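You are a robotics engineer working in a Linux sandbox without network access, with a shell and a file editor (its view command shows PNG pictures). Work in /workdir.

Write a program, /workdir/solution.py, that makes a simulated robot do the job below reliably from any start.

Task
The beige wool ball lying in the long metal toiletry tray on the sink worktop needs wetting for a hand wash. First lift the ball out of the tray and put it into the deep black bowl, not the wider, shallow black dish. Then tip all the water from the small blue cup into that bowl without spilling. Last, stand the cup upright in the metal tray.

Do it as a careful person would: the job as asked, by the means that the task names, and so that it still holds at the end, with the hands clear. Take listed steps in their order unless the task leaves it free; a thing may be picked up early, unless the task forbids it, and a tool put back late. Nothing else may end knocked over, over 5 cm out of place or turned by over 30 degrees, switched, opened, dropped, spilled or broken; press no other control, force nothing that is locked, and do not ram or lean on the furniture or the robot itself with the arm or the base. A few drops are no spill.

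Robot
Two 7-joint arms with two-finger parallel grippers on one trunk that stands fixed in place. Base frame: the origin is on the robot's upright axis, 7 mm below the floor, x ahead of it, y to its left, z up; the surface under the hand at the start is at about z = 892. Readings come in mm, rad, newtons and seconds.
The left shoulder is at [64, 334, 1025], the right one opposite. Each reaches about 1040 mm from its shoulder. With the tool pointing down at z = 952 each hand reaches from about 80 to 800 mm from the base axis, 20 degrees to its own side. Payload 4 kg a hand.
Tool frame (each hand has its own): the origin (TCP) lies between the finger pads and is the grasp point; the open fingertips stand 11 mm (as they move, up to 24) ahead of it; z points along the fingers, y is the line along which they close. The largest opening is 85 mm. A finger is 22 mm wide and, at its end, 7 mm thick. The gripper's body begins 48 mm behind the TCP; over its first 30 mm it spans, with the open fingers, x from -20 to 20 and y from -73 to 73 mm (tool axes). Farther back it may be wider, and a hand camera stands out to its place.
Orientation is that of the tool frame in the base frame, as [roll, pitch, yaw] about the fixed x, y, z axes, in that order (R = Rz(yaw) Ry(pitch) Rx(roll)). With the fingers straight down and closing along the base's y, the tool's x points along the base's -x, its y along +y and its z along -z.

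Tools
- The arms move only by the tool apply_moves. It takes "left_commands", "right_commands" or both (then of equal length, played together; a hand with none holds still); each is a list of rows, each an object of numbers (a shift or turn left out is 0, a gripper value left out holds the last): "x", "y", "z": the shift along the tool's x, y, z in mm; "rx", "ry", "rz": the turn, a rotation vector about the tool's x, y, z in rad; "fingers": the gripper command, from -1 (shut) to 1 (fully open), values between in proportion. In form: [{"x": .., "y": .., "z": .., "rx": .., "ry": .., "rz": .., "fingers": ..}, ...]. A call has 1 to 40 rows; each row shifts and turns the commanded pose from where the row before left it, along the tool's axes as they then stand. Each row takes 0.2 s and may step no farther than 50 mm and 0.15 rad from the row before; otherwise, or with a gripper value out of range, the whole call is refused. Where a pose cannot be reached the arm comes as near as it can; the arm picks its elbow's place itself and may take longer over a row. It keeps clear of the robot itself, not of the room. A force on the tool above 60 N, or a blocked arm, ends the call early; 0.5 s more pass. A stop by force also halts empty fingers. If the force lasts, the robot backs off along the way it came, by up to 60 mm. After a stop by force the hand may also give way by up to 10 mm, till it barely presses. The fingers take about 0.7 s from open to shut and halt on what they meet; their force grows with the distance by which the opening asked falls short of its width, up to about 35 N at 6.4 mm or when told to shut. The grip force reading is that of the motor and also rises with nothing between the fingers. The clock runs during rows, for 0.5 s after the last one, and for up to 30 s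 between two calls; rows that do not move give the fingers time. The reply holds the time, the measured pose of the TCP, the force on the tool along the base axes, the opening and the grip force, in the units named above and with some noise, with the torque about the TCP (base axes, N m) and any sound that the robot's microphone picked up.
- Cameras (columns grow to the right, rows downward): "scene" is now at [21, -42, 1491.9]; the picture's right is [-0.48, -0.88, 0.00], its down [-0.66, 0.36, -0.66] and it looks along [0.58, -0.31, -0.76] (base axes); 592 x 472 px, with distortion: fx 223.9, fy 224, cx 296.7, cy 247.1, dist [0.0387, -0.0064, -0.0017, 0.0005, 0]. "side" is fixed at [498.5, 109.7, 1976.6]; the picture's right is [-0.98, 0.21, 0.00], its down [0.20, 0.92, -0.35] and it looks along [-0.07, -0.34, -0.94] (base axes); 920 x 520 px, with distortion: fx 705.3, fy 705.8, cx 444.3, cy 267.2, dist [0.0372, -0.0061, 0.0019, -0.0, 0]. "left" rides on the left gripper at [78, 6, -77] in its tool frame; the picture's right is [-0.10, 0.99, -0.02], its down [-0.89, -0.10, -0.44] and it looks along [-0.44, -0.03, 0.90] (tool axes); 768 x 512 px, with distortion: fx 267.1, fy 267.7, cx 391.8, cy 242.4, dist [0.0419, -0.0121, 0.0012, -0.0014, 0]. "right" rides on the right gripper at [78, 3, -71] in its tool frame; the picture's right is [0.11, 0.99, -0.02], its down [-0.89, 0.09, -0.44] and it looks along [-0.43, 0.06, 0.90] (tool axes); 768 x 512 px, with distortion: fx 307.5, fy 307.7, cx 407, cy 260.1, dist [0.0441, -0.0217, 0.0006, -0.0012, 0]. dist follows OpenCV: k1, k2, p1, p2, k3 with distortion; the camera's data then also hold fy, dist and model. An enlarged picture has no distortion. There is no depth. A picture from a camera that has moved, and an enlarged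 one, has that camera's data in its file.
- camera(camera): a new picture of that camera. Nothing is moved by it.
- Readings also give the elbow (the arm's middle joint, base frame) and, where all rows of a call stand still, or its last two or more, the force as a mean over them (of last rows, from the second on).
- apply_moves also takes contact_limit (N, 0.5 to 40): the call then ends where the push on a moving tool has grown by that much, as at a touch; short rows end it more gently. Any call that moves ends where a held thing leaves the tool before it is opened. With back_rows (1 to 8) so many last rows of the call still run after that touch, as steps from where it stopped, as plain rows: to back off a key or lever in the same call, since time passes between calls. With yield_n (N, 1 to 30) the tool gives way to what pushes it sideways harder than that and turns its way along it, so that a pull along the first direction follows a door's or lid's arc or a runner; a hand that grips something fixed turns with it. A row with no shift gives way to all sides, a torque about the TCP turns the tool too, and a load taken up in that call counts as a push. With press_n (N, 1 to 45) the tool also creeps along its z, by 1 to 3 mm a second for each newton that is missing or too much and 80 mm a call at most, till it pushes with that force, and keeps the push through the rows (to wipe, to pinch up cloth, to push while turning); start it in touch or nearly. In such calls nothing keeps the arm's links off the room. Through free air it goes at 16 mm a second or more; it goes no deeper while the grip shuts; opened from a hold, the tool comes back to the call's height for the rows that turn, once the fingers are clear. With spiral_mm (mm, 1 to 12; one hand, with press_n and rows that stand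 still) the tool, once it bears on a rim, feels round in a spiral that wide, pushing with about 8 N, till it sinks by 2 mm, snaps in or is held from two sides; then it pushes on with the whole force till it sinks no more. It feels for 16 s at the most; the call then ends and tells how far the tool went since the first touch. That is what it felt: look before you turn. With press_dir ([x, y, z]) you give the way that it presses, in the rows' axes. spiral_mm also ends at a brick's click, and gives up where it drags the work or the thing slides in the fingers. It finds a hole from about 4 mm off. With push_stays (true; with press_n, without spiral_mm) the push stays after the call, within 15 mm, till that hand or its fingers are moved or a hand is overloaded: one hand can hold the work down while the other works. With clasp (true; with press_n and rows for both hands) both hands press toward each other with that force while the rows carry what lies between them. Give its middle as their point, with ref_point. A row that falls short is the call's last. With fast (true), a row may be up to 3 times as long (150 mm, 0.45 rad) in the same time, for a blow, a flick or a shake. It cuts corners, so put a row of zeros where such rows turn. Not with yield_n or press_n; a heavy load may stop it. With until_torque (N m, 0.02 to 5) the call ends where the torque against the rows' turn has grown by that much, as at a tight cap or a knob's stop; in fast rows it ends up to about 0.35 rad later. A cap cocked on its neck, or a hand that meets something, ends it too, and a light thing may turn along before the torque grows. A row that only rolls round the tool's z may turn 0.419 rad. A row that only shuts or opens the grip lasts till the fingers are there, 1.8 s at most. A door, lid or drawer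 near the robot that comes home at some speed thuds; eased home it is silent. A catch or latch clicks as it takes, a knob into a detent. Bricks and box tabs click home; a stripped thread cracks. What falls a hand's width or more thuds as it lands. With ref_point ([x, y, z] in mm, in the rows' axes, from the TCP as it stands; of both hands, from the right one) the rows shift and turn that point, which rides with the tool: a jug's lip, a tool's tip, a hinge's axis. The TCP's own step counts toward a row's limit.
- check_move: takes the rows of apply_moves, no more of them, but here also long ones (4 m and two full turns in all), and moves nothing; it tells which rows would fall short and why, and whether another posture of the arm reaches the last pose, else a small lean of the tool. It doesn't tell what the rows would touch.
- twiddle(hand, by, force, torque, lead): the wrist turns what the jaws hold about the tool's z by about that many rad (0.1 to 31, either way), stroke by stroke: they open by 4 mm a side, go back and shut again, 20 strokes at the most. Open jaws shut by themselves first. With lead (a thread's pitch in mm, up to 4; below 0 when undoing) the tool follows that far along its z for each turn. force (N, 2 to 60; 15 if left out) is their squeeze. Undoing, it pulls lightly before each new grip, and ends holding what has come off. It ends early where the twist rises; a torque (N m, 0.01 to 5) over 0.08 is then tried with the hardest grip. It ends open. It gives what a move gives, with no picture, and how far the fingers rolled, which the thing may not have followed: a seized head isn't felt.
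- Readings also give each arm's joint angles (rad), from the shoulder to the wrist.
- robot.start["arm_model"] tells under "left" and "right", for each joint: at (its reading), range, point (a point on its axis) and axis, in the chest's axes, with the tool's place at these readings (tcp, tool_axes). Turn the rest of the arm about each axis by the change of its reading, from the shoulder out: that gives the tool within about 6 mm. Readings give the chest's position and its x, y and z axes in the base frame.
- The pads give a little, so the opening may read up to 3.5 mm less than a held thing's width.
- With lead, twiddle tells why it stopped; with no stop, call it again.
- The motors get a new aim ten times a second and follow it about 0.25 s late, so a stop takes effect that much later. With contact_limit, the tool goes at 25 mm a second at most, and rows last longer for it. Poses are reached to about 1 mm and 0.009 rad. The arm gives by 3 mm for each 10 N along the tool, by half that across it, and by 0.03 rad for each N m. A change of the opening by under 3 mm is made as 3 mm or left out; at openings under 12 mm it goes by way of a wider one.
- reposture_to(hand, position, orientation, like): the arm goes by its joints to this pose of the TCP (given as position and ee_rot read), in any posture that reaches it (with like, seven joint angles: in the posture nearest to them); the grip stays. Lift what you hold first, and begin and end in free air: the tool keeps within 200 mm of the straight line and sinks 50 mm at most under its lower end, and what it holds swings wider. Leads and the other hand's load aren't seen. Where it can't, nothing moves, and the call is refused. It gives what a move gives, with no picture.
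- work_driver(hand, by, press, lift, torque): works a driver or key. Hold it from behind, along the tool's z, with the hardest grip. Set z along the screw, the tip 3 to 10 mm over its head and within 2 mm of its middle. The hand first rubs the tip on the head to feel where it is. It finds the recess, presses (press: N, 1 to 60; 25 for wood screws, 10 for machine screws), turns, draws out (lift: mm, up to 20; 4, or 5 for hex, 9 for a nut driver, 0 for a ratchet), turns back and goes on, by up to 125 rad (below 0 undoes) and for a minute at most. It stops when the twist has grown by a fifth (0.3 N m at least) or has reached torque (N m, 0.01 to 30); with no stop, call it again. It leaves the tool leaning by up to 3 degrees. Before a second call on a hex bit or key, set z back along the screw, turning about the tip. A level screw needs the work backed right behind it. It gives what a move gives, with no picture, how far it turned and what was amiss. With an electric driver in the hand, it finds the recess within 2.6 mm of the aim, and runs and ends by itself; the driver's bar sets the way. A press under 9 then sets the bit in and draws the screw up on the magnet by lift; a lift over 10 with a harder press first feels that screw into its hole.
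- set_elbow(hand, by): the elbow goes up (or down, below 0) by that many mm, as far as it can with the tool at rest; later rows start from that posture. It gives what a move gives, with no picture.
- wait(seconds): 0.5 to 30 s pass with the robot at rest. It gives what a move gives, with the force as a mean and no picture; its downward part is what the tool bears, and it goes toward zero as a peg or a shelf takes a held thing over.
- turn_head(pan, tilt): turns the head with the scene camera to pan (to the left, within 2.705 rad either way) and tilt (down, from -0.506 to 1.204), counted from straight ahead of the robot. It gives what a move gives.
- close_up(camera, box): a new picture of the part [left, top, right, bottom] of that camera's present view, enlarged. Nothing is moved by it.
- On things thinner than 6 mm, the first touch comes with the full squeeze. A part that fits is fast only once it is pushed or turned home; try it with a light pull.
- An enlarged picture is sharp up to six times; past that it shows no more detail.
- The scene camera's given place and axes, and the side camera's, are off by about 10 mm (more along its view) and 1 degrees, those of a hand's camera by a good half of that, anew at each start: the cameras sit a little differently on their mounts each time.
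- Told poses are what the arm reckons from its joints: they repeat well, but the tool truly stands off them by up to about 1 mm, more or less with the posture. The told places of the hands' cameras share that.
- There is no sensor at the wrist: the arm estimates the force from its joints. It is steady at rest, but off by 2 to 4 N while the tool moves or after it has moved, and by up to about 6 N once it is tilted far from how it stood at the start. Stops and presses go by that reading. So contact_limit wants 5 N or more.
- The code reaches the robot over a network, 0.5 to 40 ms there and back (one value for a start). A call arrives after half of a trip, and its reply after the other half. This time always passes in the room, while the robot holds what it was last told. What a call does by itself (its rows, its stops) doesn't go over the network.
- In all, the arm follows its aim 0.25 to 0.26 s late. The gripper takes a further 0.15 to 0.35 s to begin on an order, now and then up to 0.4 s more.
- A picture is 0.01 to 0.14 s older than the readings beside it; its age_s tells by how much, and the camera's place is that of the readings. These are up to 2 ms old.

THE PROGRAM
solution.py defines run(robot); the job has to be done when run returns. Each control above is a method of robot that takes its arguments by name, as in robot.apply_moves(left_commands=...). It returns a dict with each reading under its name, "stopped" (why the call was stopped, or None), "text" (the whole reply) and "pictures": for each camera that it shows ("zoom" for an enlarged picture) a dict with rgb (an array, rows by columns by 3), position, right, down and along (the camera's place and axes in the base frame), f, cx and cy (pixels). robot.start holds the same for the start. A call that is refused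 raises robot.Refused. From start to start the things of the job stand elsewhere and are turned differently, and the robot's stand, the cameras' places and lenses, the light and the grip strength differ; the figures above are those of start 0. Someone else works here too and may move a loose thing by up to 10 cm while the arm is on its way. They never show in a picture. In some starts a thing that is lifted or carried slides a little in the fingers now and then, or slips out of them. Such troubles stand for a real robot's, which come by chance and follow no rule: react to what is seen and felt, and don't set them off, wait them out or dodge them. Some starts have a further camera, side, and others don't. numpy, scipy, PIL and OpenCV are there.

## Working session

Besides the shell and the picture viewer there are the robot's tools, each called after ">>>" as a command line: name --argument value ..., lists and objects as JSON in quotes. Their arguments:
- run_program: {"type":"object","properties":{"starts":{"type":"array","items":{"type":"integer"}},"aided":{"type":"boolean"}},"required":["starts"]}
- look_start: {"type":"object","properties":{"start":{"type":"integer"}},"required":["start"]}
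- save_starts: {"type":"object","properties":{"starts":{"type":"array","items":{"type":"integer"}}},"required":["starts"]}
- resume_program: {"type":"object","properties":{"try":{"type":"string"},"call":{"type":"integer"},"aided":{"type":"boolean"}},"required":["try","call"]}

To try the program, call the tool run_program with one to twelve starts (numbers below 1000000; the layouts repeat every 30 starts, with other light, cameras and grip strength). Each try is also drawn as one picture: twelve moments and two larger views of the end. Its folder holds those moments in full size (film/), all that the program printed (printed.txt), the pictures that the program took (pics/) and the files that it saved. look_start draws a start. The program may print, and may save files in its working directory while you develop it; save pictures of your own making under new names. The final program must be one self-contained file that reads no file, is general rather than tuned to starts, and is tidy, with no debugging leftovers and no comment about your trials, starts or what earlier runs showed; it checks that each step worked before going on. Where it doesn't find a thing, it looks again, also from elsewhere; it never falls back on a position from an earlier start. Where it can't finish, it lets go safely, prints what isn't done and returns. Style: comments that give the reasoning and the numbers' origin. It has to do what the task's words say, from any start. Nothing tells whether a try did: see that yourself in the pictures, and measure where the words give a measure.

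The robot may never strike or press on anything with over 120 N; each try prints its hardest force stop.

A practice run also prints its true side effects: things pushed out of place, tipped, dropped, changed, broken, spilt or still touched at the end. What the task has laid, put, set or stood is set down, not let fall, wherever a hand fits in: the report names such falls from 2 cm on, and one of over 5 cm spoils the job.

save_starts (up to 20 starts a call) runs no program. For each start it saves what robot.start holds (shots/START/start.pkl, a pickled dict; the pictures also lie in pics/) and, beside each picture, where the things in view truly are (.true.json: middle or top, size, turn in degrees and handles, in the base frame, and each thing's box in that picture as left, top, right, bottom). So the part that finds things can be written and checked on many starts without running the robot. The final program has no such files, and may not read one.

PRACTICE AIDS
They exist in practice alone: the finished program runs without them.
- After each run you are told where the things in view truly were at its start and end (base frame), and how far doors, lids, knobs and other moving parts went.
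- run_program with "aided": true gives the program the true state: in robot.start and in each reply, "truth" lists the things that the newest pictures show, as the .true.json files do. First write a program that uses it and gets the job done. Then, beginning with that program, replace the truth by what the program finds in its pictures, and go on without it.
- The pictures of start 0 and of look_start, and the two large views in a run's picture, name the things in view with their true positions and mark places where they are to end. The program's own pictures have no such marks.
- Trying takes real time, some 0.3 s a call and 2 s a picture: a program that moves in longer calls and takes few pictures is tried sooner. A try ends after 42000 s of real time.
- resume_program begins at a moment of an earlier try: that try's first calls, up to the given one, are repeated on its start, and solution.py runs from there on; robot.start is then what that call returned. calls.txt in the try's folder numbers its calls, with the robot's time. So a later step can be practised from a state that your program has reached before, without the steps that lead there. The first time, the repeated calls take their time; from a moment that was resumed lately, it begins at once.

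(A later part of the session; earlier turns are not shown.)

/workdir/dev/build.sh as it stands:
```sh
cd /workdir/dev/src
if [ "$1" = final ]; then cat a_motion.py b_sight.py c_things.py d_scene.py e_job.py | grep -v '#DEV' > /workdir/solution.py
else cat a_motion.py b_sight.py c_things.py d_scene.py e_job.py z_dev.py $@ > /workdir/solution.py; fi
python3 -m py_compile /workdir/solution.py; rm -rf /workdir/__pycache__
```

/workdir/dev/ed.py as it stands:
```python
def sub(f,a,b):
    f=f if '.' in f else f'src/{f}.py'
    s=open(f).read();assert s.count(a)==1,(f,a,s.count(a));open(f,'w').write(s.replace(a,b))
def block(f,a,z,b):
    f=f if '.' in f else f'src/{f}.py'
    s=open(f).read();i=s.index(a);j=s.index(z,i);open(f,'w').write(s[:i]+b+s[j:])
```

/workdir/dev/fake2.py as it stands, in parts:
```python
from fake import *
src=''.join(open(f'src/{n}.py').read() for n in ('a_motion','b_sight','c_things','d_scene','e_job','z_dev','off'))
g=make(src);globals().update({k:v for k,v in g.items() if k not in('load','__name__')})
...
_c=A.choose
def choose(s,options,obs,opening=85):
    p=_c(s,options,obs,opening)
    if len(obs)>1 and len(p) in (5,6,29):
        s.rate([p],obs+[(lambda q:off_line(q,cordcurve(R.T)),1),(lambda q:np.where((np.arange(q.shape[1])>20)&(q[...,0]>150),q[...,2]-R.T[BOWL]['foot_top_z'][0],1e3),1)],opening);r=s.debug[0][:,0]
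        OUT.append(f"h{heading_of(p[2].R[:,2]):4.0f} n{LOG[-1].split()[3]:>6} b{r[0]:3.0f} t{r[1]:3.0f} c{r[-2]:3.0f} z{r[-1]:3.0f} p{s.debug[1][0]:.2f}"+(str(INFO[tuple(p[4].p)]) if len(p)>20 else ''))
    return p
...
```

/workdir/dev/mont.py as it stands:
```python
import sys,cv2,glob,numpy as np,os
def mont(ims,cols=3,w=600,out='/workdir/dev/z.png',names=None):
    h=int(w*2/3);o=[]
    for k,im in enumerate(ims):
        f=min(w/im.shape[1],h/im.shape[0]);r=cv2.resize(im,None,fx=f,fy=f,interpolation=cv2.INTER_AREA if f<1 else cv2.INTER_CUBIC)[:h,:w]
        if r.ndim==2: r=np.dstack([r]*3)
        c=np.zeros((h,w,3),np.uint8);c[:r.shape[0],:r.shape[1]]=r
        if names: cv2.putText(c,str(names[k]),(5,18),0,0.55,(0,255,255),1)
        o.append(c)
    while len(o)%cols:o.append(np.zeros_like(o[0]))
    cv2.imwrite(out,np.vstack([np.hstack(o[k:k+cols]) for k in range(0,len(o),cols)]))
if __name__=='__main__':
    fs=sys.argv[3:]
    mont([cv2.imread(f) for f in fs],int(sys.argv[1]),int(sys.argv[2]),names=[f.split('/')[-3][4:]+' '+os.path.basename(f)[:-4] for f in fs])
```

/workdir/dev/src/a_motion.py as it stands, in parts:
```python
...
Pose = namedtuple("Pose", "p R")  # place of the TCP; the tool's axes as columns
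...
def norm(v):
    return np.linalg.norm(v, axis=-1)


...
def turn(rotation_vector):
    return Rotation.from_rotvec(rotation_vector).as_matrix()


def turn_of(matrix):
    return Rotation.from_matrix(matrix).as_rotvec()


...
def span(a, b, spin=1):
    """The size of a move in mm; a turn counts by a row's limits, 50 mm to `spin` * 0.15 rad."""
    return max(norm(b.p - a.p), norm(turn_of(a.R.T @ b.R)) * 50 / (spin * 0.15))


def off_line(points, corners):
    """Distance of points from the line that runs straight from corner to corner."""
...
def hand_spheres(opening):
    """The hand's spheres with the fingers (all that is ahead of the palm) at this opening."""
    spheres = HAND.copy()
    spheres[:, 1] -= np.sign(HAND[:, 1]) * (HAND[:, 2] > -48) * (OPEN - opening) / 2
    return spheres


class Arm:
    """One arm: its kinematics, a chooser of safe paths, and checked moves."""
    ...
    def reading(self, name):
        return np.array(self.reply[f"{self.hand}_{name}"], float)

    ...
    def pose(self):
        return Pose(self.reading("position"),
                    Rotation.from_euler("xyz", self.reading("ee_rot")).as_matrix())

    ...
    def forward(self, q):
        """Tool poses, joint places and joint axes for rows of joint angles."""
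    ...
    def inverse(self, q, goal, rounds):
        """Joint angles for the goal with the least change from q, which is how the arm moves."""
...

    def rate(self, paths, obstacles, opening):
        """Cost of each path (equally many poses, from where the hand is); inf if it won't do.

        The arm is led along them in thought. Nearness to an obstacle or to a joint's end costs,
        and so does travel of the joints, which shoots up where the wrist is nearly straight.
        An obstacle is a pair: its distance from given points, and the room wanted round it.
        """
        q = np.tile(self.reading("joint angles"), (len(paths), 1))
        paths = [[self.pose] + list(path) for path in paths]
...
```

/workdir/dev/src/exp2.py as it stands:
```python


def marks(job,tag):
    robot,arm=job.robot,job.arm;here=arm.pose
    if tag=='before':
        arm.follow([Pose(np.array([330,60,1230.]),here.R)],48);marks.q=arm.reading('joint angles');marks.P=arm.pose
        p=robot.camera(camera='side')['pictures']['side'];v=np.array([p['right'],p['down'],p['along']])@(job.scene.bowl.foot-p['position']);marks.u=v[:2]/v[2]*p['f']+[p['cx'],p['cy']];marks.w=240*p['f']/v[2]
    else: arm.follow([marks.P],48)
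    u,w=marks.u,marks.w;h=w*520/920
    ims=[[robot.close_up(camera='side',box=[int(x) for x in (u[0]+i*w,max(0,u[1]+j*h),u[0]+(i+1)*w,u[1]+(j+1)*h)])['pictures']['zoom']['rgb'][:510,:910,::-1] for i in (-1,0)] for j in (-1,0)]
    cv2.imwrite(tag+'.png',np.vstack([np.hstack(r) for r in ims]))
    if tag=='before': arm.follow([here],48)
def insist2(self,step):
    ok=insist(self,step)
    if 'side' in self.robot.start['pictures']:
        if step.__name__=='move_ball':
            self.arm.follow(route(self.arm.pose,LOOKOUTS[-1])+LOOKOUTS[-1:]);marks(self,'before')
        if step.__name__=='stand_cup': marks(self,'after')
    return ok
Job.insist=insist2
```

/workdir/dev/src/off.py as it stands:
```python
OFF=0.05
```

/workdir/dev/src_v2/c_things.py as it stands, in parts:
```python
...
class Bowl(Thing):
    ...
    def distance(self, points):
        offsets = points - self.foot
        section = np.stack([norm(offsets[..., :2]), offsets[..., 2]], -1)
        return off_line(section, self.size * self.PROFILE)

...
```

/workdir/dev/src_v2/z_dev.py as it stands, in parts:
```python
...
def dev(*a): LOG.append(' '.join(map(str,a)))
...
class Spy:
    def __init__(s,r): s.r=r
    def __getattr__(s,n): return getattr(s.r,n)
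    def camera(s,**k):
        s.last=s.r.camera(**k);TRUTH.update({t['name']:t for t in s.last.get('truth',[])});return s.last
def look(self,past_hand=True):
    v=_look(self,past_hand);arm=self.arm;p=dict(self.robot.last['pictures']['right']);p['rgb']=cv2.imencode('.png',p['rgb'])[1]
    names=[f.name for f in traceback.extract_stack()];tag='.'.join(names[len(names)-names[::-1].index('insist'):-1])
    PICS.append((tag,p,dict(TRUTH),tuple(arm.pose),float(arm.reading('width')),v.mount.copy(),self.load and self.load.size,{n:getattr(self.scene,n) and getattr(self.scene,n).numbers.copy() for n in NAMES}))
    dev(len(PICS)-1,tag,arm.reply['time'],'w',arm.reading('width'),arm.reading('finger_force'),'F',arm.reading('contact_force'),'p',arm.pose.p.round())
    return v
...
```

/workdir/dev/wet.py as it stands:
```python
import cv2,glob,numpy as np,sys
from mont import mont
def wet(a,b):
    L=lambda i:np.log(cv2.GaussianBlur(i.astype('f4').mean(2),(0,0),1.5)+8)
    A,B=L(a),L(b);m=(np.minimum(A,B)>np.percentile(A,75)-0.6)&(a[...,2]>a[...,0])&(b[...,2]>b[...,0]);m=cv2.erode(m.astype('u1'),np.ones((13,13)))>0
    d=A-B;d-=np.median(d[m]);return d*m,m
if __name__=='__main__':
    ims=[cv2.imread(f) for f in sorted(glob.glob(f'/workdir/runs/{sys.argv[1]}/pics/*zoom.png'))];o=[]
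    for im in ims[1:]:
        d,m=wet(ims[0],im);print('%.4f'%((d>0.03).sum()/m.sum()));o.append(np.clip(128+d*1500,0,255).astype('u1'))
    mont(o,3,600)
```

>>> run_program --starts '[8,38,6,3,309,0]' --aided true

```text
start 8: the program ran to its end; ended at 135 s after 82 calls; force stops 0; side effects: something was spilt; picture: runs/046_start8/film.png
truly, at the start (base frame, mm): wool dryer ball middle [873.0, -67.0, 1013.0], turned 66.0 degrees; black bowl middle [563.0, -138.0, 1018.0], turned -174.0 degrees; detergent cup middle [347.0, -124.0, 989.0], turned 165.0 degrees; silver tray middle [896.0, -143.0, 982.0], turned -173.0 degrees; hair dryer cord middle [397.0, -284.0, 999.0]; hair drawer middle [491.0, -201.0, 835.0], slid to 0.0 (shut 0.0, open 393.0); hair dryer stand middle [749.0, -241.0, 1273.0], turned -174.0 degrees; faucet spout middle [806.0, 329.0, 1080.0], turned to 0.0 degrees (shut -40.0, open 40.0)
truly, at the end (base frame, mm): wool dryer ball middle [553.0, -152.0, 1014.0], turned 32.0 degrees; black bowl middle [563.0, -138.0, 1018.0], turned -174.0 degrees; detergent cup middle [877.0, -68.0, 993.0], turned 172.0 degrees; silver tray middle [896.0, -143.0, 982.0], turned -173.0 degrees; hair dryer cord middle [397.0, -284.0, 999.0]
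truly, parts that move: hair drawer slides from 0 (shut) to 393 (open) mm: 0 at the start, 0 to 0 on the way, 0 at the end; faucet spout turns from -40 (shut) to 40 (open) degrees: 0 at the start, 0 to 0 on the way, 0 at the end; cold tap turns from 0 (shut) to 120 (open) degrees: 0 at the start, 0 to 0 on the way, 0 at the end
The job is done.

start 38: the program ran to its end; ended at 136 s after 82 calls; force stops 0; side effects: none; picture: runs/046_start38/film.png
truly, at the start (base frame, mm): wool dryer ball middle [873.0, -67.0, 1013.0], turned 66.0 degrees; black bowl middle [563.0, -138.0, 1018.0], turned -174.0 degrees; detergent cup middle [347.0, -124.0, 989.0], turned 165.0 degrees; silver tray middle [896.0, -143.0, 982.0], turned -173.0 degrees; hair dryer cord middle [397.0, -284.0, 999.0]; hair drawer middle [491.0, -201.0, 835.0], slid to 0.0 (shut 0.0, open 393.0); hair dryer stand middle [749.0, -241.0, 1273.0], turned -174.0 degrees; faucet spout middle [806.0, 329.0, 1080.0], turned to 0.0 degrees (shut -40.0, open 40.0)
truly, at the end (base frame, mm): wool dryer ball middle [555.0, -151.0, 1014.0], turned 17.0 degrees; black bowl middle [563.0, -138.0, 1018.0], turned -174.0 degrees; detergent cup middle [883.0, -70.0, 993.0], turned -169.0 degrees; silver tray middle [896.0, -143.0, 982.0], turned -173.0 degrees; hair dryer cord middle [397.0, -284.0, 999.0]
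truly, parts that move: hair drawer slides from 0 (shut) to 393 (open) mm: 0 at the start, 0 to 0 on the way, 0 at the end; faucet spout turns from -40 (shut) to 40 (open) degrees: 0 at the start, 0 to 0 on the way, 0 at the end; hair dryer switch slides from 0 (shut) to 25 (open) mm: 0 at the start, 0 to 0 on the way, 0 at the end; cold tap turns from 0 (shut) to 120 (open) degrees: 0 at the start, 0 to 0 on the way, 0 at the end
The job is done.

start 6: the program ran to its end; ended at 145 s after 82 calls; force stops 0; side effects: none; picture: runs/046_start6/film.png
truly, at the start (base frame, mm): wool dryer ball middle [937.0, -70.0, 1014.0], turned 0.0 degrees; black bowl middle [575.0, -333.0, 1019.0], turned 15.0 degrees; detergent cup middle [398.0, -146.0, 990.0], turned -118.0 degrees; silver tray middle [946.0, -166.0, 984.0], turned -171.0 degrees; hair dryer cord middle [452.0, -302.0, 1000.0]; hair drawer middle [546.0, -220.0, 836.0], slid to 0.0 (shut 0.0, open 393.0); hair dryer stand middle [804.0, -262.0, 1274.0], turned -174.0 degrees
truly, at the end (base frame, mm): wool dryer ball middle [571.0, -329.0, 1016.0], turned -48.0 degrees; black bowl middle [575.0, -333.0, 1019.0], turned 15.0 degrees; detergent cup middle [933.0, -91.0, 995.0], turned -90.0 degrees; silver tray middle [946.0, -166.0, 984.0], turned -171.0 degrees; hair dryer cord middle [452.0, -302.0, 1000.0]
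truly, parts that move: hair drawer slides from 0 (shut) to 393 (open) mm: 0 at the start, 0 to 0 on the way, 0 at the end; cold tap turns from 0 (shut) to 120 (open) degrees: 0 at the start, 0 to 0 on the way, 0 at the end; faucet spout turns from -40 (shut) to 40 (open) degrees: 0 at the start, 0 to 0 on the way, 0 at the end; washing machine power button slides from 0 (shut) to 4 (open) mm: -0 at the start, -0 to -0 on the way, -0 at the end
The job is done.

start 3: the program ran to its end; ended at 140 s after 82 calls; force stops 0; side effects: none; picture: runs/046_start3/film.png
truly, at the start (base frame, mm): wool dryer ball middle [899.0, -170.0, 988.0], turned 29.0 degrees; black bowl middle [539.0, -401.0, 993.0], turned 171.0 degrees; detergent cup middle [553.0, -196.0, 965.0], turned -2.0 degrees; silver tray middle [901.0, -246.0, 958.0], turned -175.0 degrees; hair dryer cord middle [412.0, -377.0, 975.0]; hair drawer middle [506.0, -298.0, 814.0], slid to 0.0 (shut 0.0, open 384.0); hair dryer stand middle [757.0, -343.0, 1242.0], turned -175.0 degrees
truly, at the end (base frame, mm): wool dryer ball middle [534.0, -391.0, 990.0], turned -16.0 degrees; black bowl middle [539.0, -401.0, 993.0], turned 171.0 degrees; detergent cup middle [896.0, -172.0, 969.0], turned 23.0 degrees; silver tray middle [902.0, -246.0, 958.0], turned -175.0 degrees
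truly, parts that move: hair drawer slides from 0 (shut) to 384 (open) mm: 0 at the start, 0 to 0 on the way, 0 at the end; faucet spout turns from -40 (shut) to 40 (open) degrees: 0 at the start, 0 to 0 on the way, 0 at the end; cold tap turns from 0 (shut) to 120 (open) degrees: 0 at the start, 0 to 0 on the way, 0 at the end; hot tap turns from 0 (shut) to 120 (open) degrees: 0 at the start, 0 to 0 on the way, 0 at the end; washing machine power button slides from 0 (shut) to 4 (open) mm: -0 at the start, -0 to -0 on the way, -0 at the end
The job is done.

start 309: the program ran to its end; ended at 133 s after 82 calls; force stops 0; side effects: none; picture: runs/046_start309/film.png
truly, at the start (base frame, mm): wool dryer ball middle [885.0, -240.0, 1033.0], turned -24.0 degrees; black bowl middle [555.0, -244.0, 1038.0], turned 173.0 degrees; detergent cup middle [378.0, -170.0, 1009.0], turned 104.0 degrees; silver tray middle [887.0, -321.0, 1002.0], turned 173.0 degrees; hair dryer cord middle [353.0, -370.0, 1022.0]; hair drawer middle [469.0, -290.0, 850.0], slid to 0.0 (shut 0.0, open 404.0); hair dryer stand middle [717.0, -390.0, 1300.0], turned 173.0 degrees
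truly, at the end (base frame, mm): wool dryer ball middle [559.0, -248.0, 1035.0], turned -71.0 degrees; black bowl middle [555.0, -244.0, 1038.0], turned 173.0 degrees; detergent cup middle [894.0, -246.0, 1013.0], turned 104.0 degrees; silver tray middle [887.0, -321.0, 1002.0], turned 173.0 degrees
truly, parts that move: hair drawer slides from 0 (shut) to 404 (open) mm: 0 at the start, 0 to 0 on the way, 0 at the end; faucet spout turns from -40 (shut) to 40 (open) degrees: 0 at the start, 0 to 0 on the way, 0 at the end; cold tap turns from 0 (shut) to 120 (open) degrees: 0 at the start, 0 to 0 on the way, 0 at the end
The job is done.

start 0: the program ran to its end; ended at 195 s after 117 calls; force stops 0; side effects: none; picture: runs/046_start0/film.png
truly, at the start (base frame, mm): wool dryer ball middle [801.0, -220.0, 928.0], turned -75.0 degrees; black bowl middle [416.0, -239.0, 933.0], turned 94.0 degrees; detergent cup middle [262.0, -272.0, 907.0], turned 138.0 degrees; silver tray middle [796.0, -310.0, 900.0], turned 178.0 degrees; hair dryer cord middle [325.0, -371.0, 916.0]; hair dryer switch middle [624.0, -381.0, 1464.0], slid to 0.0 (shut 0.0, open 23.0); hair dryer stand middle [649.0, -382.0, 1166.0], turned 177.0 degrees; hair dryer middle [662.0, -373.0, 1460.0], turned 160.0 degrees
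truly, at the end (base frame, mm): wool dryer ball middle [411.0, -235.0, 929.0], turned -120.0 degrees; black bowl middle [416.0, -239.0, 933.0], turned 94.0 degrees; detergent cup middle [797.0, -240.0, 910.0], turned 168.0 degrees; silver tray middle [796.0, -310.0, 900.0], turned 178.0 degrees
truly, parts that move: hair dryer switch slides from 0 (shut) to 23 (open) mm: 0 at the start, 0 to 0 on the way, 0 at the end; faucet spout turns from -40 (shut) to 40 (open) degrees: 0 at the start, 0 to 0 on the way, 0 at the end; cold tap turns from 0 (shut) to 120 (open) degrees: 0 at the start, 0 to 0 on the way, 0 at the end; hot tap turns from 0 (shut) to 120 (open) degrees: 0 at the start, 0 to 0 on the way, 0 at the end; hair drawer slides from 0 (shut) to 360 (open) mm: 0 at the start, 0 to 0 on the way, 0 at the end
Trouble: there is no clear way for the arm
Trouble: there is no clear way for the arm
The job is done.
```

```bash
cd /workdir/dev; grep -B9 -A3 TROUBLE ../runs/046_start0/log.txt | cut -c1-200; cat > wet2.py <<'E'
from wet import *
import os
o=[];N=[]
for r in sorted(sum((glob.glob(f'/workdir/runs/{n}*') for n in sys.argv[1:]),[]),key=lambda r:(int(r.split('start')[1]),r)):
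    if not os.path.exists(r+'/after.png'): continue
    d,m=wet(*[cv2.imread(f'{r}/{t}.png') for t in('before','after')])
    e=np.clip(128+d*1000,0,255).astype('u1');d=(e.astype('f4')-cv2.medianBlur(e,61))/1000*m
    print(r[14:],'%.4f'%((cv2.GaussianBlur(d,(0,0),1.5)>0.014).sum()/m.sum()));o.append(np.clip(128+d*2500,0,255).astype('u1'));N.append(r[14:])
mont(o,3 if len(o)<7 else 4,640 if len(o)<7 else 500,names=N)
E
python3 wet2.py 046; tail -22 ../runs/046_start8/calls.txt | tr '\n' ';'; grep -h "drop ins" ../runs/046*/log.txt
```

```text
17 pour.approach 104.8 w 67.5 28.5 F [ 1.4  1.9 -2.7] p [ 378.  -92. 1030.]
  track bowl stayed 0.87 [0.1 1.1 0.  0. ] moved 0.87 [0.1 1.1 0.  0. ] false 0.19 err [0.7 1.1 0.1]
  plan: #0 of 12/12 cost -0.1 head -75 tilt 46 room [  9. 102. 323. 133. 107.  86.] play 0.31 miss 0.0 travel 4.0
   drop inside beside [-14.  28.  25.]
18 pour.mind_bowl 108.2 w 67.5 28.9 F [ 0.5  3.1 -2.3] p [ 436. -210. 1030.]
  track bowl stayed 0.76 [ 0.3 -0.5  0.   0. ] moved 0.76 [ 0.3 -0.5  0.   0. ] false 0.20
19 pour.check_hold 121.7 w 67.5 28.2 F [ 1.2  0.8 -1.6] p [ 378.  -92. 1029.]
  in hand [ 0.1 -0.3  0. ] bare 0.92
== pour True t 121.7 cpu 2.6 top 891.5529285920552
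TROUBLE there is no clear way for the arm
20 stand_cup.find_again 137.6 w 77.1 0.0 F [ 2.   1.6 -3.2] p [ 250. -237. 1043.]
  track cup stayed 0.97 [-0.2  0.  -0.   0. ] moved 0.97 [-0.2  0.  -0.   0. ] false 0.13 err [ 0.5  0.3 -0.5]
TROUBLE there is no clear way for the arm
21 stand_cup.find_again.look_round 145.1 w 85.1 0.1 F [ 2.4  2.9 -2.5] p [ 330. -163. 1247.]
22 stand_cup.find_again.look_round 147.3 w 85.1 0.0 F [ 0.3  2.4 -1.6] p [ 340. -154. 1236.]
23 stand_cup.find_again.look_round 149.2 w 85.1 0.0 F [ 1.6 -0.3 -2.7] p [ 411. -154. 1225.]
046_start0 0.0359
046_start3 0.0121
046_start6 0.0242
046_start8 0.0308
046_start38 0.0257
046_start309 0.0339
61 103.6 s apply_moves;62 103.6 s camera;63 105.6 s apply_moves;64 111.8 s apply_moves;65 112.9 s apply_moves;66 117.5 s apply_moves;67 117.5 s camera;68 119.0 s set_elbow;69 121.6 s apply_moves;70 121.6 s camera;71 121.7 s camera;72 124.5 s apply_moves;73 127.2 s apply_moves;74 127.2 s camera;75 128.6 s apply_moves;76 132.0 s apply_moves;77 132.0 s camera;78 134.6 s apply_moves;79 134.6 s close_up;80 134.7 s close_up;81 134.7 s close_up;82 134.7 s close_up;   drop inside beside [-14.  28.  25.]
   drop inside beside [-4. 32. 22.]
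   drop inside beside [-12.  30.  22.]
   drop inside beside [-19.  29.  33.]
   drop inside beside [ 6. 27. 14.]
   drop inside beside [-19.  31.  31.]
```

View /workdir/dev/z.png

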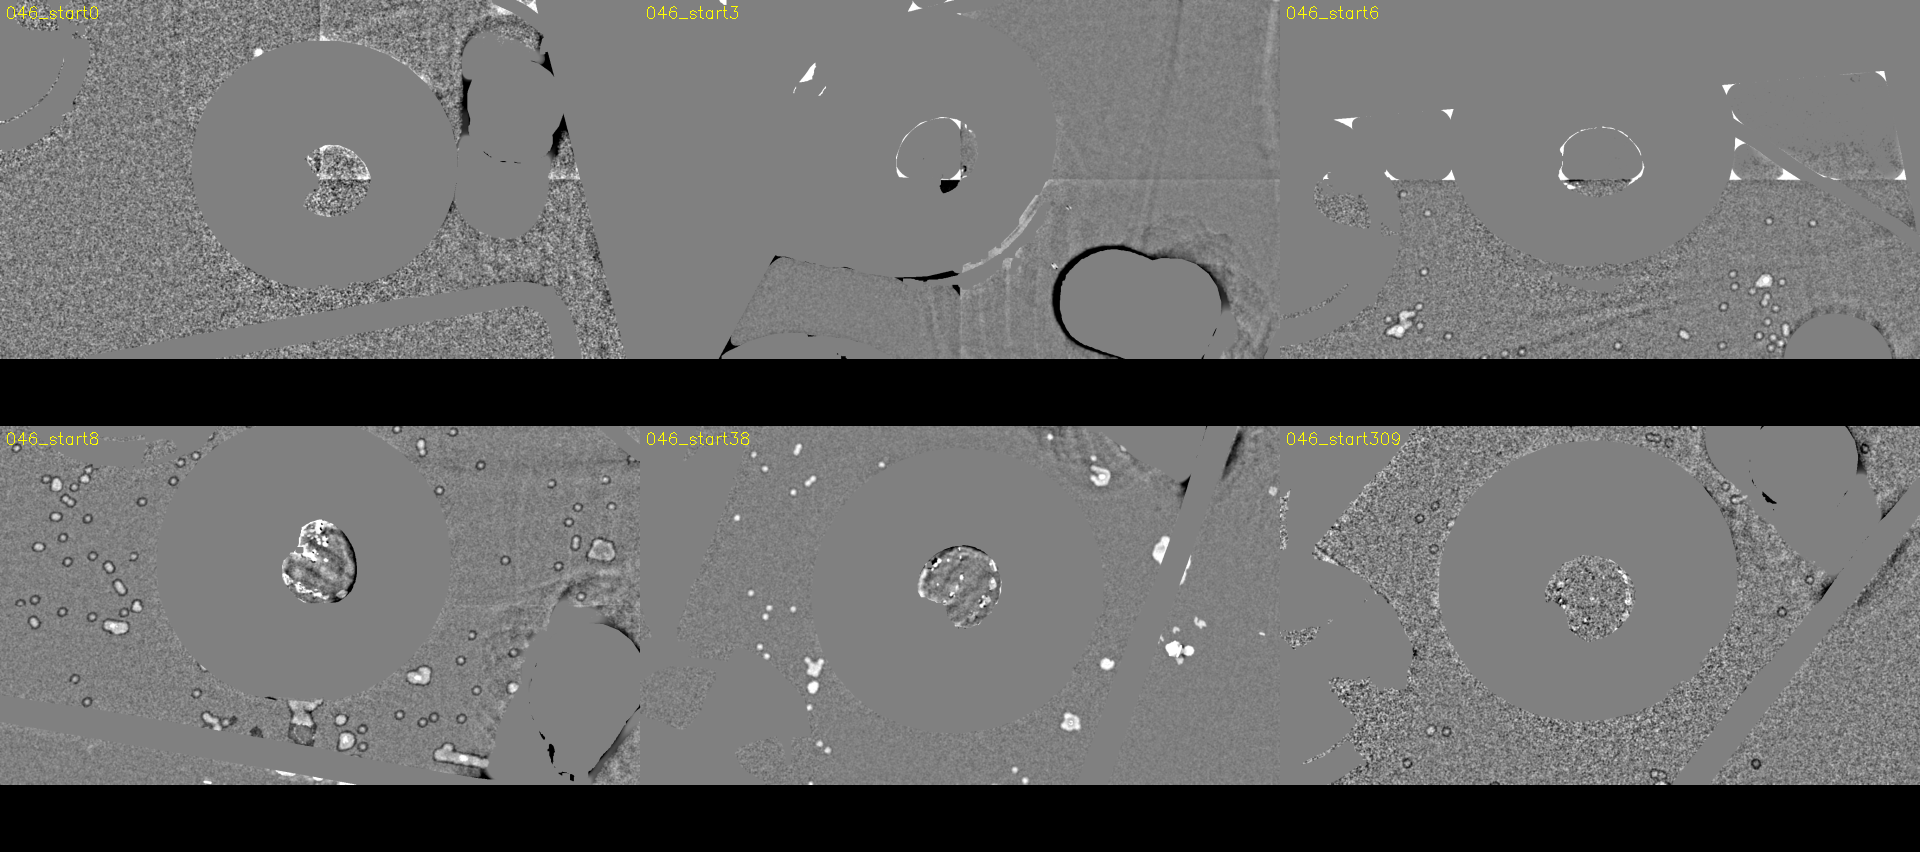

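```bash
cd /workdir/dev; sed -n '8,200p' ../runs/046_start0/log.txt | grep -v "look_round\|in hand" | cut -c1-170; sed -n '60,85p' ../runs/046_start0/calls.txt | tr '\n' ';'
```

```text
fingers [0.77 0.79] [ -9.   -4.5 -15. ]
cord [ 397 -391  170  -50  -20    0] 35.373947
== survey True t 35.8 cpu 8.7 top 890.8162971511343
   ball [ 802.3 -220.6  894.3   33.6] 0.97 [ 1.3 -0.6 -1.1] bowl [ 416.7 -240.   890.8   90.1] 0.90 [ 0.7 -1.  -0.7] cup [ 261.5 -272.6  890.8   33. ] 0.86 [-0.5 -0.6 -1.
  plan: #50 of 57/96 cost 0.3 head -30 tilt 40 room [170.  45.  29. 164. 215. 143. 143.] play 0.82 miss 0.0 travel 1.4
7 move_ball.pick_up.approach 48.7 w 85.1 0.0 F [-0.2  1.9  0. ] p [ 764. -199. 1052.]
  track ball stayed 0.96 [-0.8  0.4  0.   0. ] moved 0.96 [-0.8  0.4  0.   0. ] false 0.40 err [ 1.1 -0.5 -1.1]
  plan: #0 of 1/1 cost 0.1 head -30 tilt 40 room [170.  45.  29. 165. 259. 253. 143.] play 1.03 miss 0.0 travel 0.4
8 move_ball.pick_up 50.4 w 85.1 0.1 F [1.  3.2 1.5] p [ 774. -203.  982.]
  track ball stayed 0.93 [-0.6  0.   0.   0. ] moved 0.93 [-0.6  0.   0.   0. ] false 0.35 err [ 0.9 -0.5 -1.1]
  plan: #120 of 160/288 cost 0.4 head -75 tilt 30 room [  9.  70.  71. 123. 156.  91.] play 0.56 miss 0.0 travel 2.2
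9 move_ball.approach 64.1 w 39.7 21.4 F [1.6 1.6 0. ] p [ 393. -152. 1037.]
  track bowl stayed 0.82 [0.5 0.8 0.  0. ] moved 0.82 [0.5 0.8 0.  0. ] false 0.21 err [ 0.3 -0.2 -0.8]
  plan: #12 of 20/36 cost 0.1 head -75 tilt 30 room [  9. 165. 395. 123. 157.  92.] play 0.56 miss 0.0 travel 0.7
10 move_ball.mind_bowl 66.5 w 39.7 21.7 F [ 1.8  1.5 -1.4] p [ 412. -221.  993.]
  track bowl stayed 0.84 [ 0.6 -0.1  0.   0. ] moved 0.84 [ 0.6 -0.1  0.   0. ] false 0.14
11 move_ball 74.8 w 77.1 0.0 F [ 1.   3.7 -1.4] p [ 392. -152. 1037.]
  track bowl stayed 0.79 [0.4 0.3 0.  0. ] moved 0.79 [0.4 0.3 0.  0. ] false 0.18 err [ 0.3 -0.2 -0.8]
  track ball stayed 1.00 [ 0.6 -3.  -3.4  0. ] moved 1.00 [ 0.6 -3.  -3.4  0. ] false 0.30 err [ 0.5 -0.2 -2.4]
== move_ball True t 74.8 cpu 2.4 top 890.7522743616172
  plan: #4 of 4/12 cost 0.6 head -70 tilt 55 room [ 17. 173. 248.  62.  90.  49.] play 0.26 miss 0.0 travel 2.9
12 pour.pick_up.approach 89.9 w 85.1 0.1 F [ 1.8  1.1 -2.1] p [ 249. -238. 1047.]
  track cup stayed 0.98 [1.5 0.7 0.  0. ] moved 0.98 [1.5 0.7 0.  0. ] false 0.17 err [-0.2  0.  -1.5]
  plan: #0 of 1/1 cost 0.1 head -70 tilt 55 room [ 16. 299. 550.  62.  83.  46.] play 0.26 miss 0.0 travel 0.7
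13 pour.pick_up 91.8 w 85.1 0.1 F [ 1.1  0.7 -1.6] p [ 254. -249.  960.]
  track cup stayed 0.95 [0.5 0.3 0.  0. ] moved 0.95 [0.5 0.3 0.  0. ] false 0.16 err [-0.2  0.1 -1.5]
14 pour.pick_up 96.3 w 67.5 29.4 F [1.6 3.  1. ] p [ 262. -268.  915.]
15 pour.pick_up.check_hold 98.2 w 67.5 28.2 F [ 2.2  2.  -3.1] p [ 262. -268.  940.]
  plan: #24 of 63/84 cost 0.2 head -75 tilt 55 room [  9. 102. 323.  81.  81.  49.] play 0.30 miss 0.0 travel 5.4
16 pour.approach.check_hold 104.8 w 67.5 28.5 F [ 1.4  1.9 -2.7] p [ 378.  -92. 1030.]
17 pour.approach 104.8 w 67.5 28.5 F [ 1.4  1.9 -2.7] p [ 378.  -92. 1030.]
  track bowl stayed 0.87 [0.1 1.1 0.  0. ] moved 0.87 [0.1 1.1 0.  0. ] false 0.19 err [0.7 1.1 0.1]
  plan: #0 of 12/12 cost -0.1 head -75 tilt 46 room [  9. 102. 323. 133. 107.  86.] play 0.31 miss 0.0 travel 4.0
   drop inside beside [-14.  28.  25.]
18 pour.mind_bowl 108.2 w 67.5 28.9 F [ 0.5  3.1 -2.3] p [ 436. -210. 1030.]
  track bowl stayed 0.76 [ 0.3 -0.5  0.   0. ] moved 0.76 [ 0.3 -0.5  0.   0. ] false 0.20
19 pour.check_hold 121.7 w 67.5 28.2 F [ 1.2  0.8 -1.6] p [ 378.  -92. 1029.]
== pour True t 121.7 cpu 2.6 top 891.5529285920552
TROUBLE there is no clear way for the arm
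20 stand_cup.find_again 137.6 w 77.1 0.0 F [ 2.   1.6 -3.2] p [ 250. -237. 1043.]
  track cup stayed 0.97 [-0.2  0.  -0.   0. ] moved 0.97 [-0.2  0.  -0.   0. ] false 0.13 err [ 0.5  0.3 -0.5]
TROUBLE there is no clear way for the arm
  track tray stayed 0.69 [-1.2  1.5  0.7  0.   2.1] moved 0.69 [-1.2  1.5  0.7  0.   2.1] false 0.34 err [2.4 2.5 1.7]
  track cup stayed 0.88 [-1.3 -0.1  0.   0. ] moved 0.88 [-1.3 -0.1  0.   0. ] false 0.22 err [ 0.1  0.3 -0.5]
  plan: #4 of 4/12 cost 0.8 head -70 tilt 55 room [ 15. 155. 238.  62.  58.  36.] play 0.25 miss 0.0 travel 2.9
28 stand_cup.pick_up.approach 166.5 w 85.1 0.0 F [ 1.2  0.3 -1.5] p [ 250. -239. 1048.]
  track cup stayed 0.96 [0.8 0.  0.  0. ] moved 0.96 [0.8 0.  0.  0. ] false 0.12 err [ 0.5  0.3 -0.5]
  plan: #0 of 1/1 cost 0.2 head -70 tilt 55 room [ 15. 299. 546.  62.  63.  37.] play 0.26 miss 0.0 travel 0.7
29 stand_cup.pick_up 168.4 w 85.1 0.1 F [ 0.3  1.6 -1.7] p [ 254. -250.  960.]
  track cup stayed 1.00 [ 0.2 -0.   0.   0. ] moved 1.00 [ 0.2 -0.   0.   0. ] false 0.18 err [ 0.6  0.3 -0.5]
30 stand_cup.pick_up 173.3 w 67.5 27.6 F [ 2.1  3.4 -1.7] p [ 262. -269.  916.]
31 stand_cup.pick_up.check_hold 175.1 w 67.5 28.2 F [-0.3  1.1 -3.2] p [ 262. -269.  940.]
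  plan: #0 of 9/13 cost 0.5 head -40 tilt 55 room [ 12.  34.  28.  80. 114.  64.] play 0.30 miss 0.0 travel 2.7
32 stand_cup.approach.check_hold 180.3 w 67.5 28.3 F [ 3.5  2.1 -2.1] p [ 614.  -86. 1034.]
33 stand_cup.approach 180.3 w 67.5 28.3 F [ 3.5  2.1 -2.1] p [ 614.  -86. 1034.]
  track tray stayed 0.80 [ 0.  -0.9  0.2  0.  -1. ] moved 0.80 [ 0.  -0.9  0.2  0.  -1. ] false 0.39 err [2.8 2.5 1.9]
  plan: #0 of 1/1 cost 0.2 head -40 tilt 55 room [114.  34.  28. 164. 183. 142.] play 0.89 miss 0.0 travel 0.8
34 stand_cup.check_hold 186.0 w 67.5 28.2 F [ 2.   2.5 -0.7] p [ 795. -236.  920.]
35 stand_cup 191.5 w 77.1 0.0 F [ 1.1  2.  -3.2] p [ 600.  -80. 1200.]
  track cup stayed 0.90 [-0.6 -2.5 -3.8  0. ] moved 0.90 [-0.6 -2.6 -3.8  0. ] false 0.00 err [ 0.8 -1.5 -3.3]
== stand_cup True t 191.5 cpu 3.3 top 891.795345184224
60 104.9 s camera;61 108.2 s apply_moves;62 108.2 s camera;63 110.2 s apply_moves;64 116.3 s apply_moves;65 117.4 s apply_moves;66 121.7 s apply_moves;67 121.7 s camera;68 122.8 s set_elbow;69 130.7 s apply_moves;70 133.8 s apply_moves;71 135.1 s apply_moves;72 137.6 s apply_moves;73 137.6 s camera;74 138.5 s set_elbow;75 139.8 s apply_moves;76 141.8 s apply_moves;77 142.6 s set_elbow;78 145.1 s apply_moves;79 145.1 s camera;80 147.3 s apply_moves;81 147.3 s camera;82 149.2 s apply_moves;83 149.3 s camera;84 152.9 s apply_moves;85 152.9 s camera;
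```

```bash
cd /workdir/dev; cat > src/exp1.py <<'E'
def run(robot):
    arm=Arm(robot,'right',robot.start)
    trunk=lambda p:off_line(p,[(-60,0,700),(-60,0,1450)])-40
    arm.rate([[arm.pose]],[(trunk,60),(head_distance,40)],77)
    print(arm.reading('joint angles').tolist(),arm.reading('elbow'),arm.pose.p,'room',arm.debug,arm.low,arm.high,robot.start['text'][:600])
E
bash build.sh exp1.py off.py
```

```text
(no output)
```

>>> resume_program --try "046_start0" --call 68 --aided true

```text
start 0: the program ran to its end; ended at 123 s after 0 calls; force stops 0; side effects: detergent cup is still touched; picture: runs/047_start0/film.png
truly, at the start (base frame, mm): wool dryer ball middle [801.0, -220.0, 928.0], turned -75.0 degrees; black bowl middle [416.0, -239.0, 933.0], turned 94.0 degrees; detergent cup middle [262.0, -272.0, 907.0], turned 138.0 degrees; silver tray middle [796.0, -310.0, 900.0], turned 178.0 degrees; hair dryer cord middle [325.0, -371.0, 916.0]; hair dryer switch middle [624.0, -381.0, 1464.0], slid to 0.0 (shut 0.0, open 23.0); hair dryer stand middle [649.0, -382.0, 1166.0], turned 177.0 degrees; hair dryer middle [662.0, -373.0, 1460.0], turned 160.0 degrees
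truly, at the end (base frame, mm): wool dryer ball middle [411.0, -235.0, 929.0], turned -120.0 degrees; black bowl middle [416.0, -239.0, 933.0], turned 94.0 degrees; detergent cup middle [379.0, -97.0, 1021.0], turned 134.0 degrees; silver tray middle [796.0, -310.0, 900.0], turned 178.0 degrees; hair dryer cord middle [325.0, -371.0, 916.0]; hair drawer middle [422.0, -310.0, 765.0], slid to 0.0 (shut 0.0, open 360.0); hair dryer stand middle [649.0, -382.0, 1166.0], turned 177.0 degrees
truly, parts that move: hair dryer switch slides from 0 (shut) to 23 (open) mm: 0 at the start, 0 to 0 on the way, 0 at the end; faucet spout turns from -40 (shut) to 40 (open) degrees: 0 at the start, 0 to 0 on the way, 0 at the end; cold tap turns from 0 (shut) to 120 (open) degrees: 0 at the start, 0 to 0 on the way, 0 at the end; hot tap turns from 0 (shut) to 120 (open) degrees: 0 at the start, 0 to 0 on the way, 0 at the end; hair drawer slides from 0 (shut) to 360 (open) mm: 0 at the start, 0 to 0 on the way, 0 at the end
[1.702, 1.014, 1.349, 1.4, -0.031, 1.62, -1.724] [  22.9   29.  1242.1] [ 377.6  -92.1 1029.3] room (array([[ -1.91],
       [143.74]]), array([0.42]), array([0.]), array([0.])) [-3.05 -2.2  -3.05  0.03 -3.05 -2.04 -3.05] [3.05 2.2  3.05 2.53 3.05 2.04 3.05] time: 122.8
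left_position: [330.0, 399.9, 1219.6]
left_ee_rot: [-3.14, -0.002, -2.545]
left_contact_force: [0.1, 0.1, -1.5]
left_wrist_torque: [0.14, 0.0, -0.17]
left_width: 85.1
left_finger_force: 0.0
left_joint angles: [0.183, -0.073, 0.398, 1.368, 0.028, 1.843, 2.765]
left_elbow: [32.9, 341.0, 1444.9]
right_position: [377.6, -92.1, 1029.3]
right_ee_rot: [-3.135, -0.96, -1.31]
right_contact_force: [2.2, 1.5, -2.2]
right_wrist_torque: [-0.37, 0.12, -0.6]
right_width: 67.5
right_finger_force: 28.5
right_joint angles: [1.702, 1.014, 1.349, 1.4, -0.031, 1.62, -1.724]
right_elbow: [22.9, 29.0, 12
```

```bash
cd /workdir/dev; python3 - <<'E'
from ed import *
block('a_motion','    def rate(self','    def choose','''    def rooms(self, q, obstacles, opening):
        """The gap between each obstacle and the arm with its hand, for rows of joint angles."""
        tool, places, _ = self.forward(q)
        hand, along = hand_spheres(opening), np.linspace(0, 1, 7)[:, None]
        spheres = np.hstack(
            [tool.p[:, None] + hand[:, :3] @ tool.R.swapaxes(1, 2)]
            + [places[:, [j]] * (1 - along) + places[:, [j + 2]] * along for j in (1, 3)])
        radii = np.r_[hand[:, 3], [50] * 2 * len(along)]  # the links are under 100 mm thick
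        return np.array([(distance(spheres) - radii).min(1) for distance, _ in obstacles])

    def rate(self, paths, obstacles, opening):
        """Cost of each path (equally many poses, from where the hand is); inf if it won't do.

        The arm is led along them in thought. Nearness to an obstacle or to a joint's end costs,
        and so does travel of the joints, which shoots up where the wrist is nearly straight.
        An obstacle is a pair: its distance from given points, and the room wanted round it.
        """
        q = np.tile(self.reading("joint angles"), (len(paths), 1))
        paths = [[self.pose] + list(path) for path in paths]
        room = self.rooms(q, obstacles, opening)
        least = np.minimum(0, room - 3)  # an arm that is too near already must be able to leave
        play, miss, travel = np.full(len(q), np.inf), np.zeros(len(q)), np.zeros(len(q))
        for k in range(1, len(paths[0])):
            a, b = (Pose(*map(np.array, zip(*(path[i] for path in paths)))) for i in (k - 1, k))
            swing = turn_of(a.R.swapaxes(1, 2) @ b.R)
            steps = int(max(span(path[k - 1], path[k]) for path in paths) / 25) + 1
            for share in np.arange(1, steps + 1) / steps:
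                goal = Pose(a.p + share * (b.p - a.p), a.R @ turn(share * swing))
                before, q = q, self.inverse(q, goal, 2)
                room = np.minimum(room, self.rooms(q, obstacles, opening))
                play = np.minimum(play, np.minimum(q - self.low, self.high - q).min(1))
                miss = np.maximum(miss, norm(self.forward(q)[0].p - goal.p))
                travel += norm(q - before)
        wanted = np.array([[wanted] for _, wanted in obstacles])
        cost = (16 * (np.maximum(0, 1 - room / wanted) ** 2).sum(0)
                + 8 * np.maximum(0, 1 - play / 0.25) ** 2 + 0.2 * travel)
        self.debug = room, play, miss, travel  #DEV
        return np.where((miss < 3) & (room > least).all(0), cost, np.inf)

''')
sub('z_dev','''    def __getattr__(s,n): return getattr(s.r,n)
''','''    def __getattr__(s,n):
        f=getattr(s.r,n)
        if n not in('apply_moves','set_elbow') or getattr(s.r,'__class__').__name__=='Fake': return f
        def g(**k):
            r=f(**k);dev('      @',n[:3],len(k.get('right_commands',[])),r['time'],np.array(r['right_joint angles']),np.array(r['right_elbow']).round(),r['text'][-200:].split('chest axes')[-1][55:].replace('\\n',' ') if n[0]=='s' else '');return r
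        return g
''')
E
echo "OFF=0.33" > src/off.py; bash build.sh exp2.py off.py; python3 fake2.py 0 8
```

```text
  0 h -30 n 58/96 b170 t 46 c146 z123 p0.78 | h-105 n216/288 b 10 t 71 c 89 z137 p0.25 | h -70 n  4/12 b 16 t180 c 46 z 77 p0.09 | h -45 n 51/84 b 16 t131 c 55 z 83 p0.20[-15.  35.  29.] | h -40 n  8/13 b 45 t 35 c145 z 81 p0.51
  8 h -10 n 23/96 b 84 t 26 c100 z 77 p0.49 | h -60 n116/288 b 14 t 42 c131 z 93 p0.26 | h -40 n  8/12 b 49 t194 c105 z 77 p0.23 | h -15 n 48/84 b 10 t 83 c109 z 96 p0.38[-19.  28.  34.] | h -15 n  8/13 b 43 t 32 c109 z 75 p0.57
```

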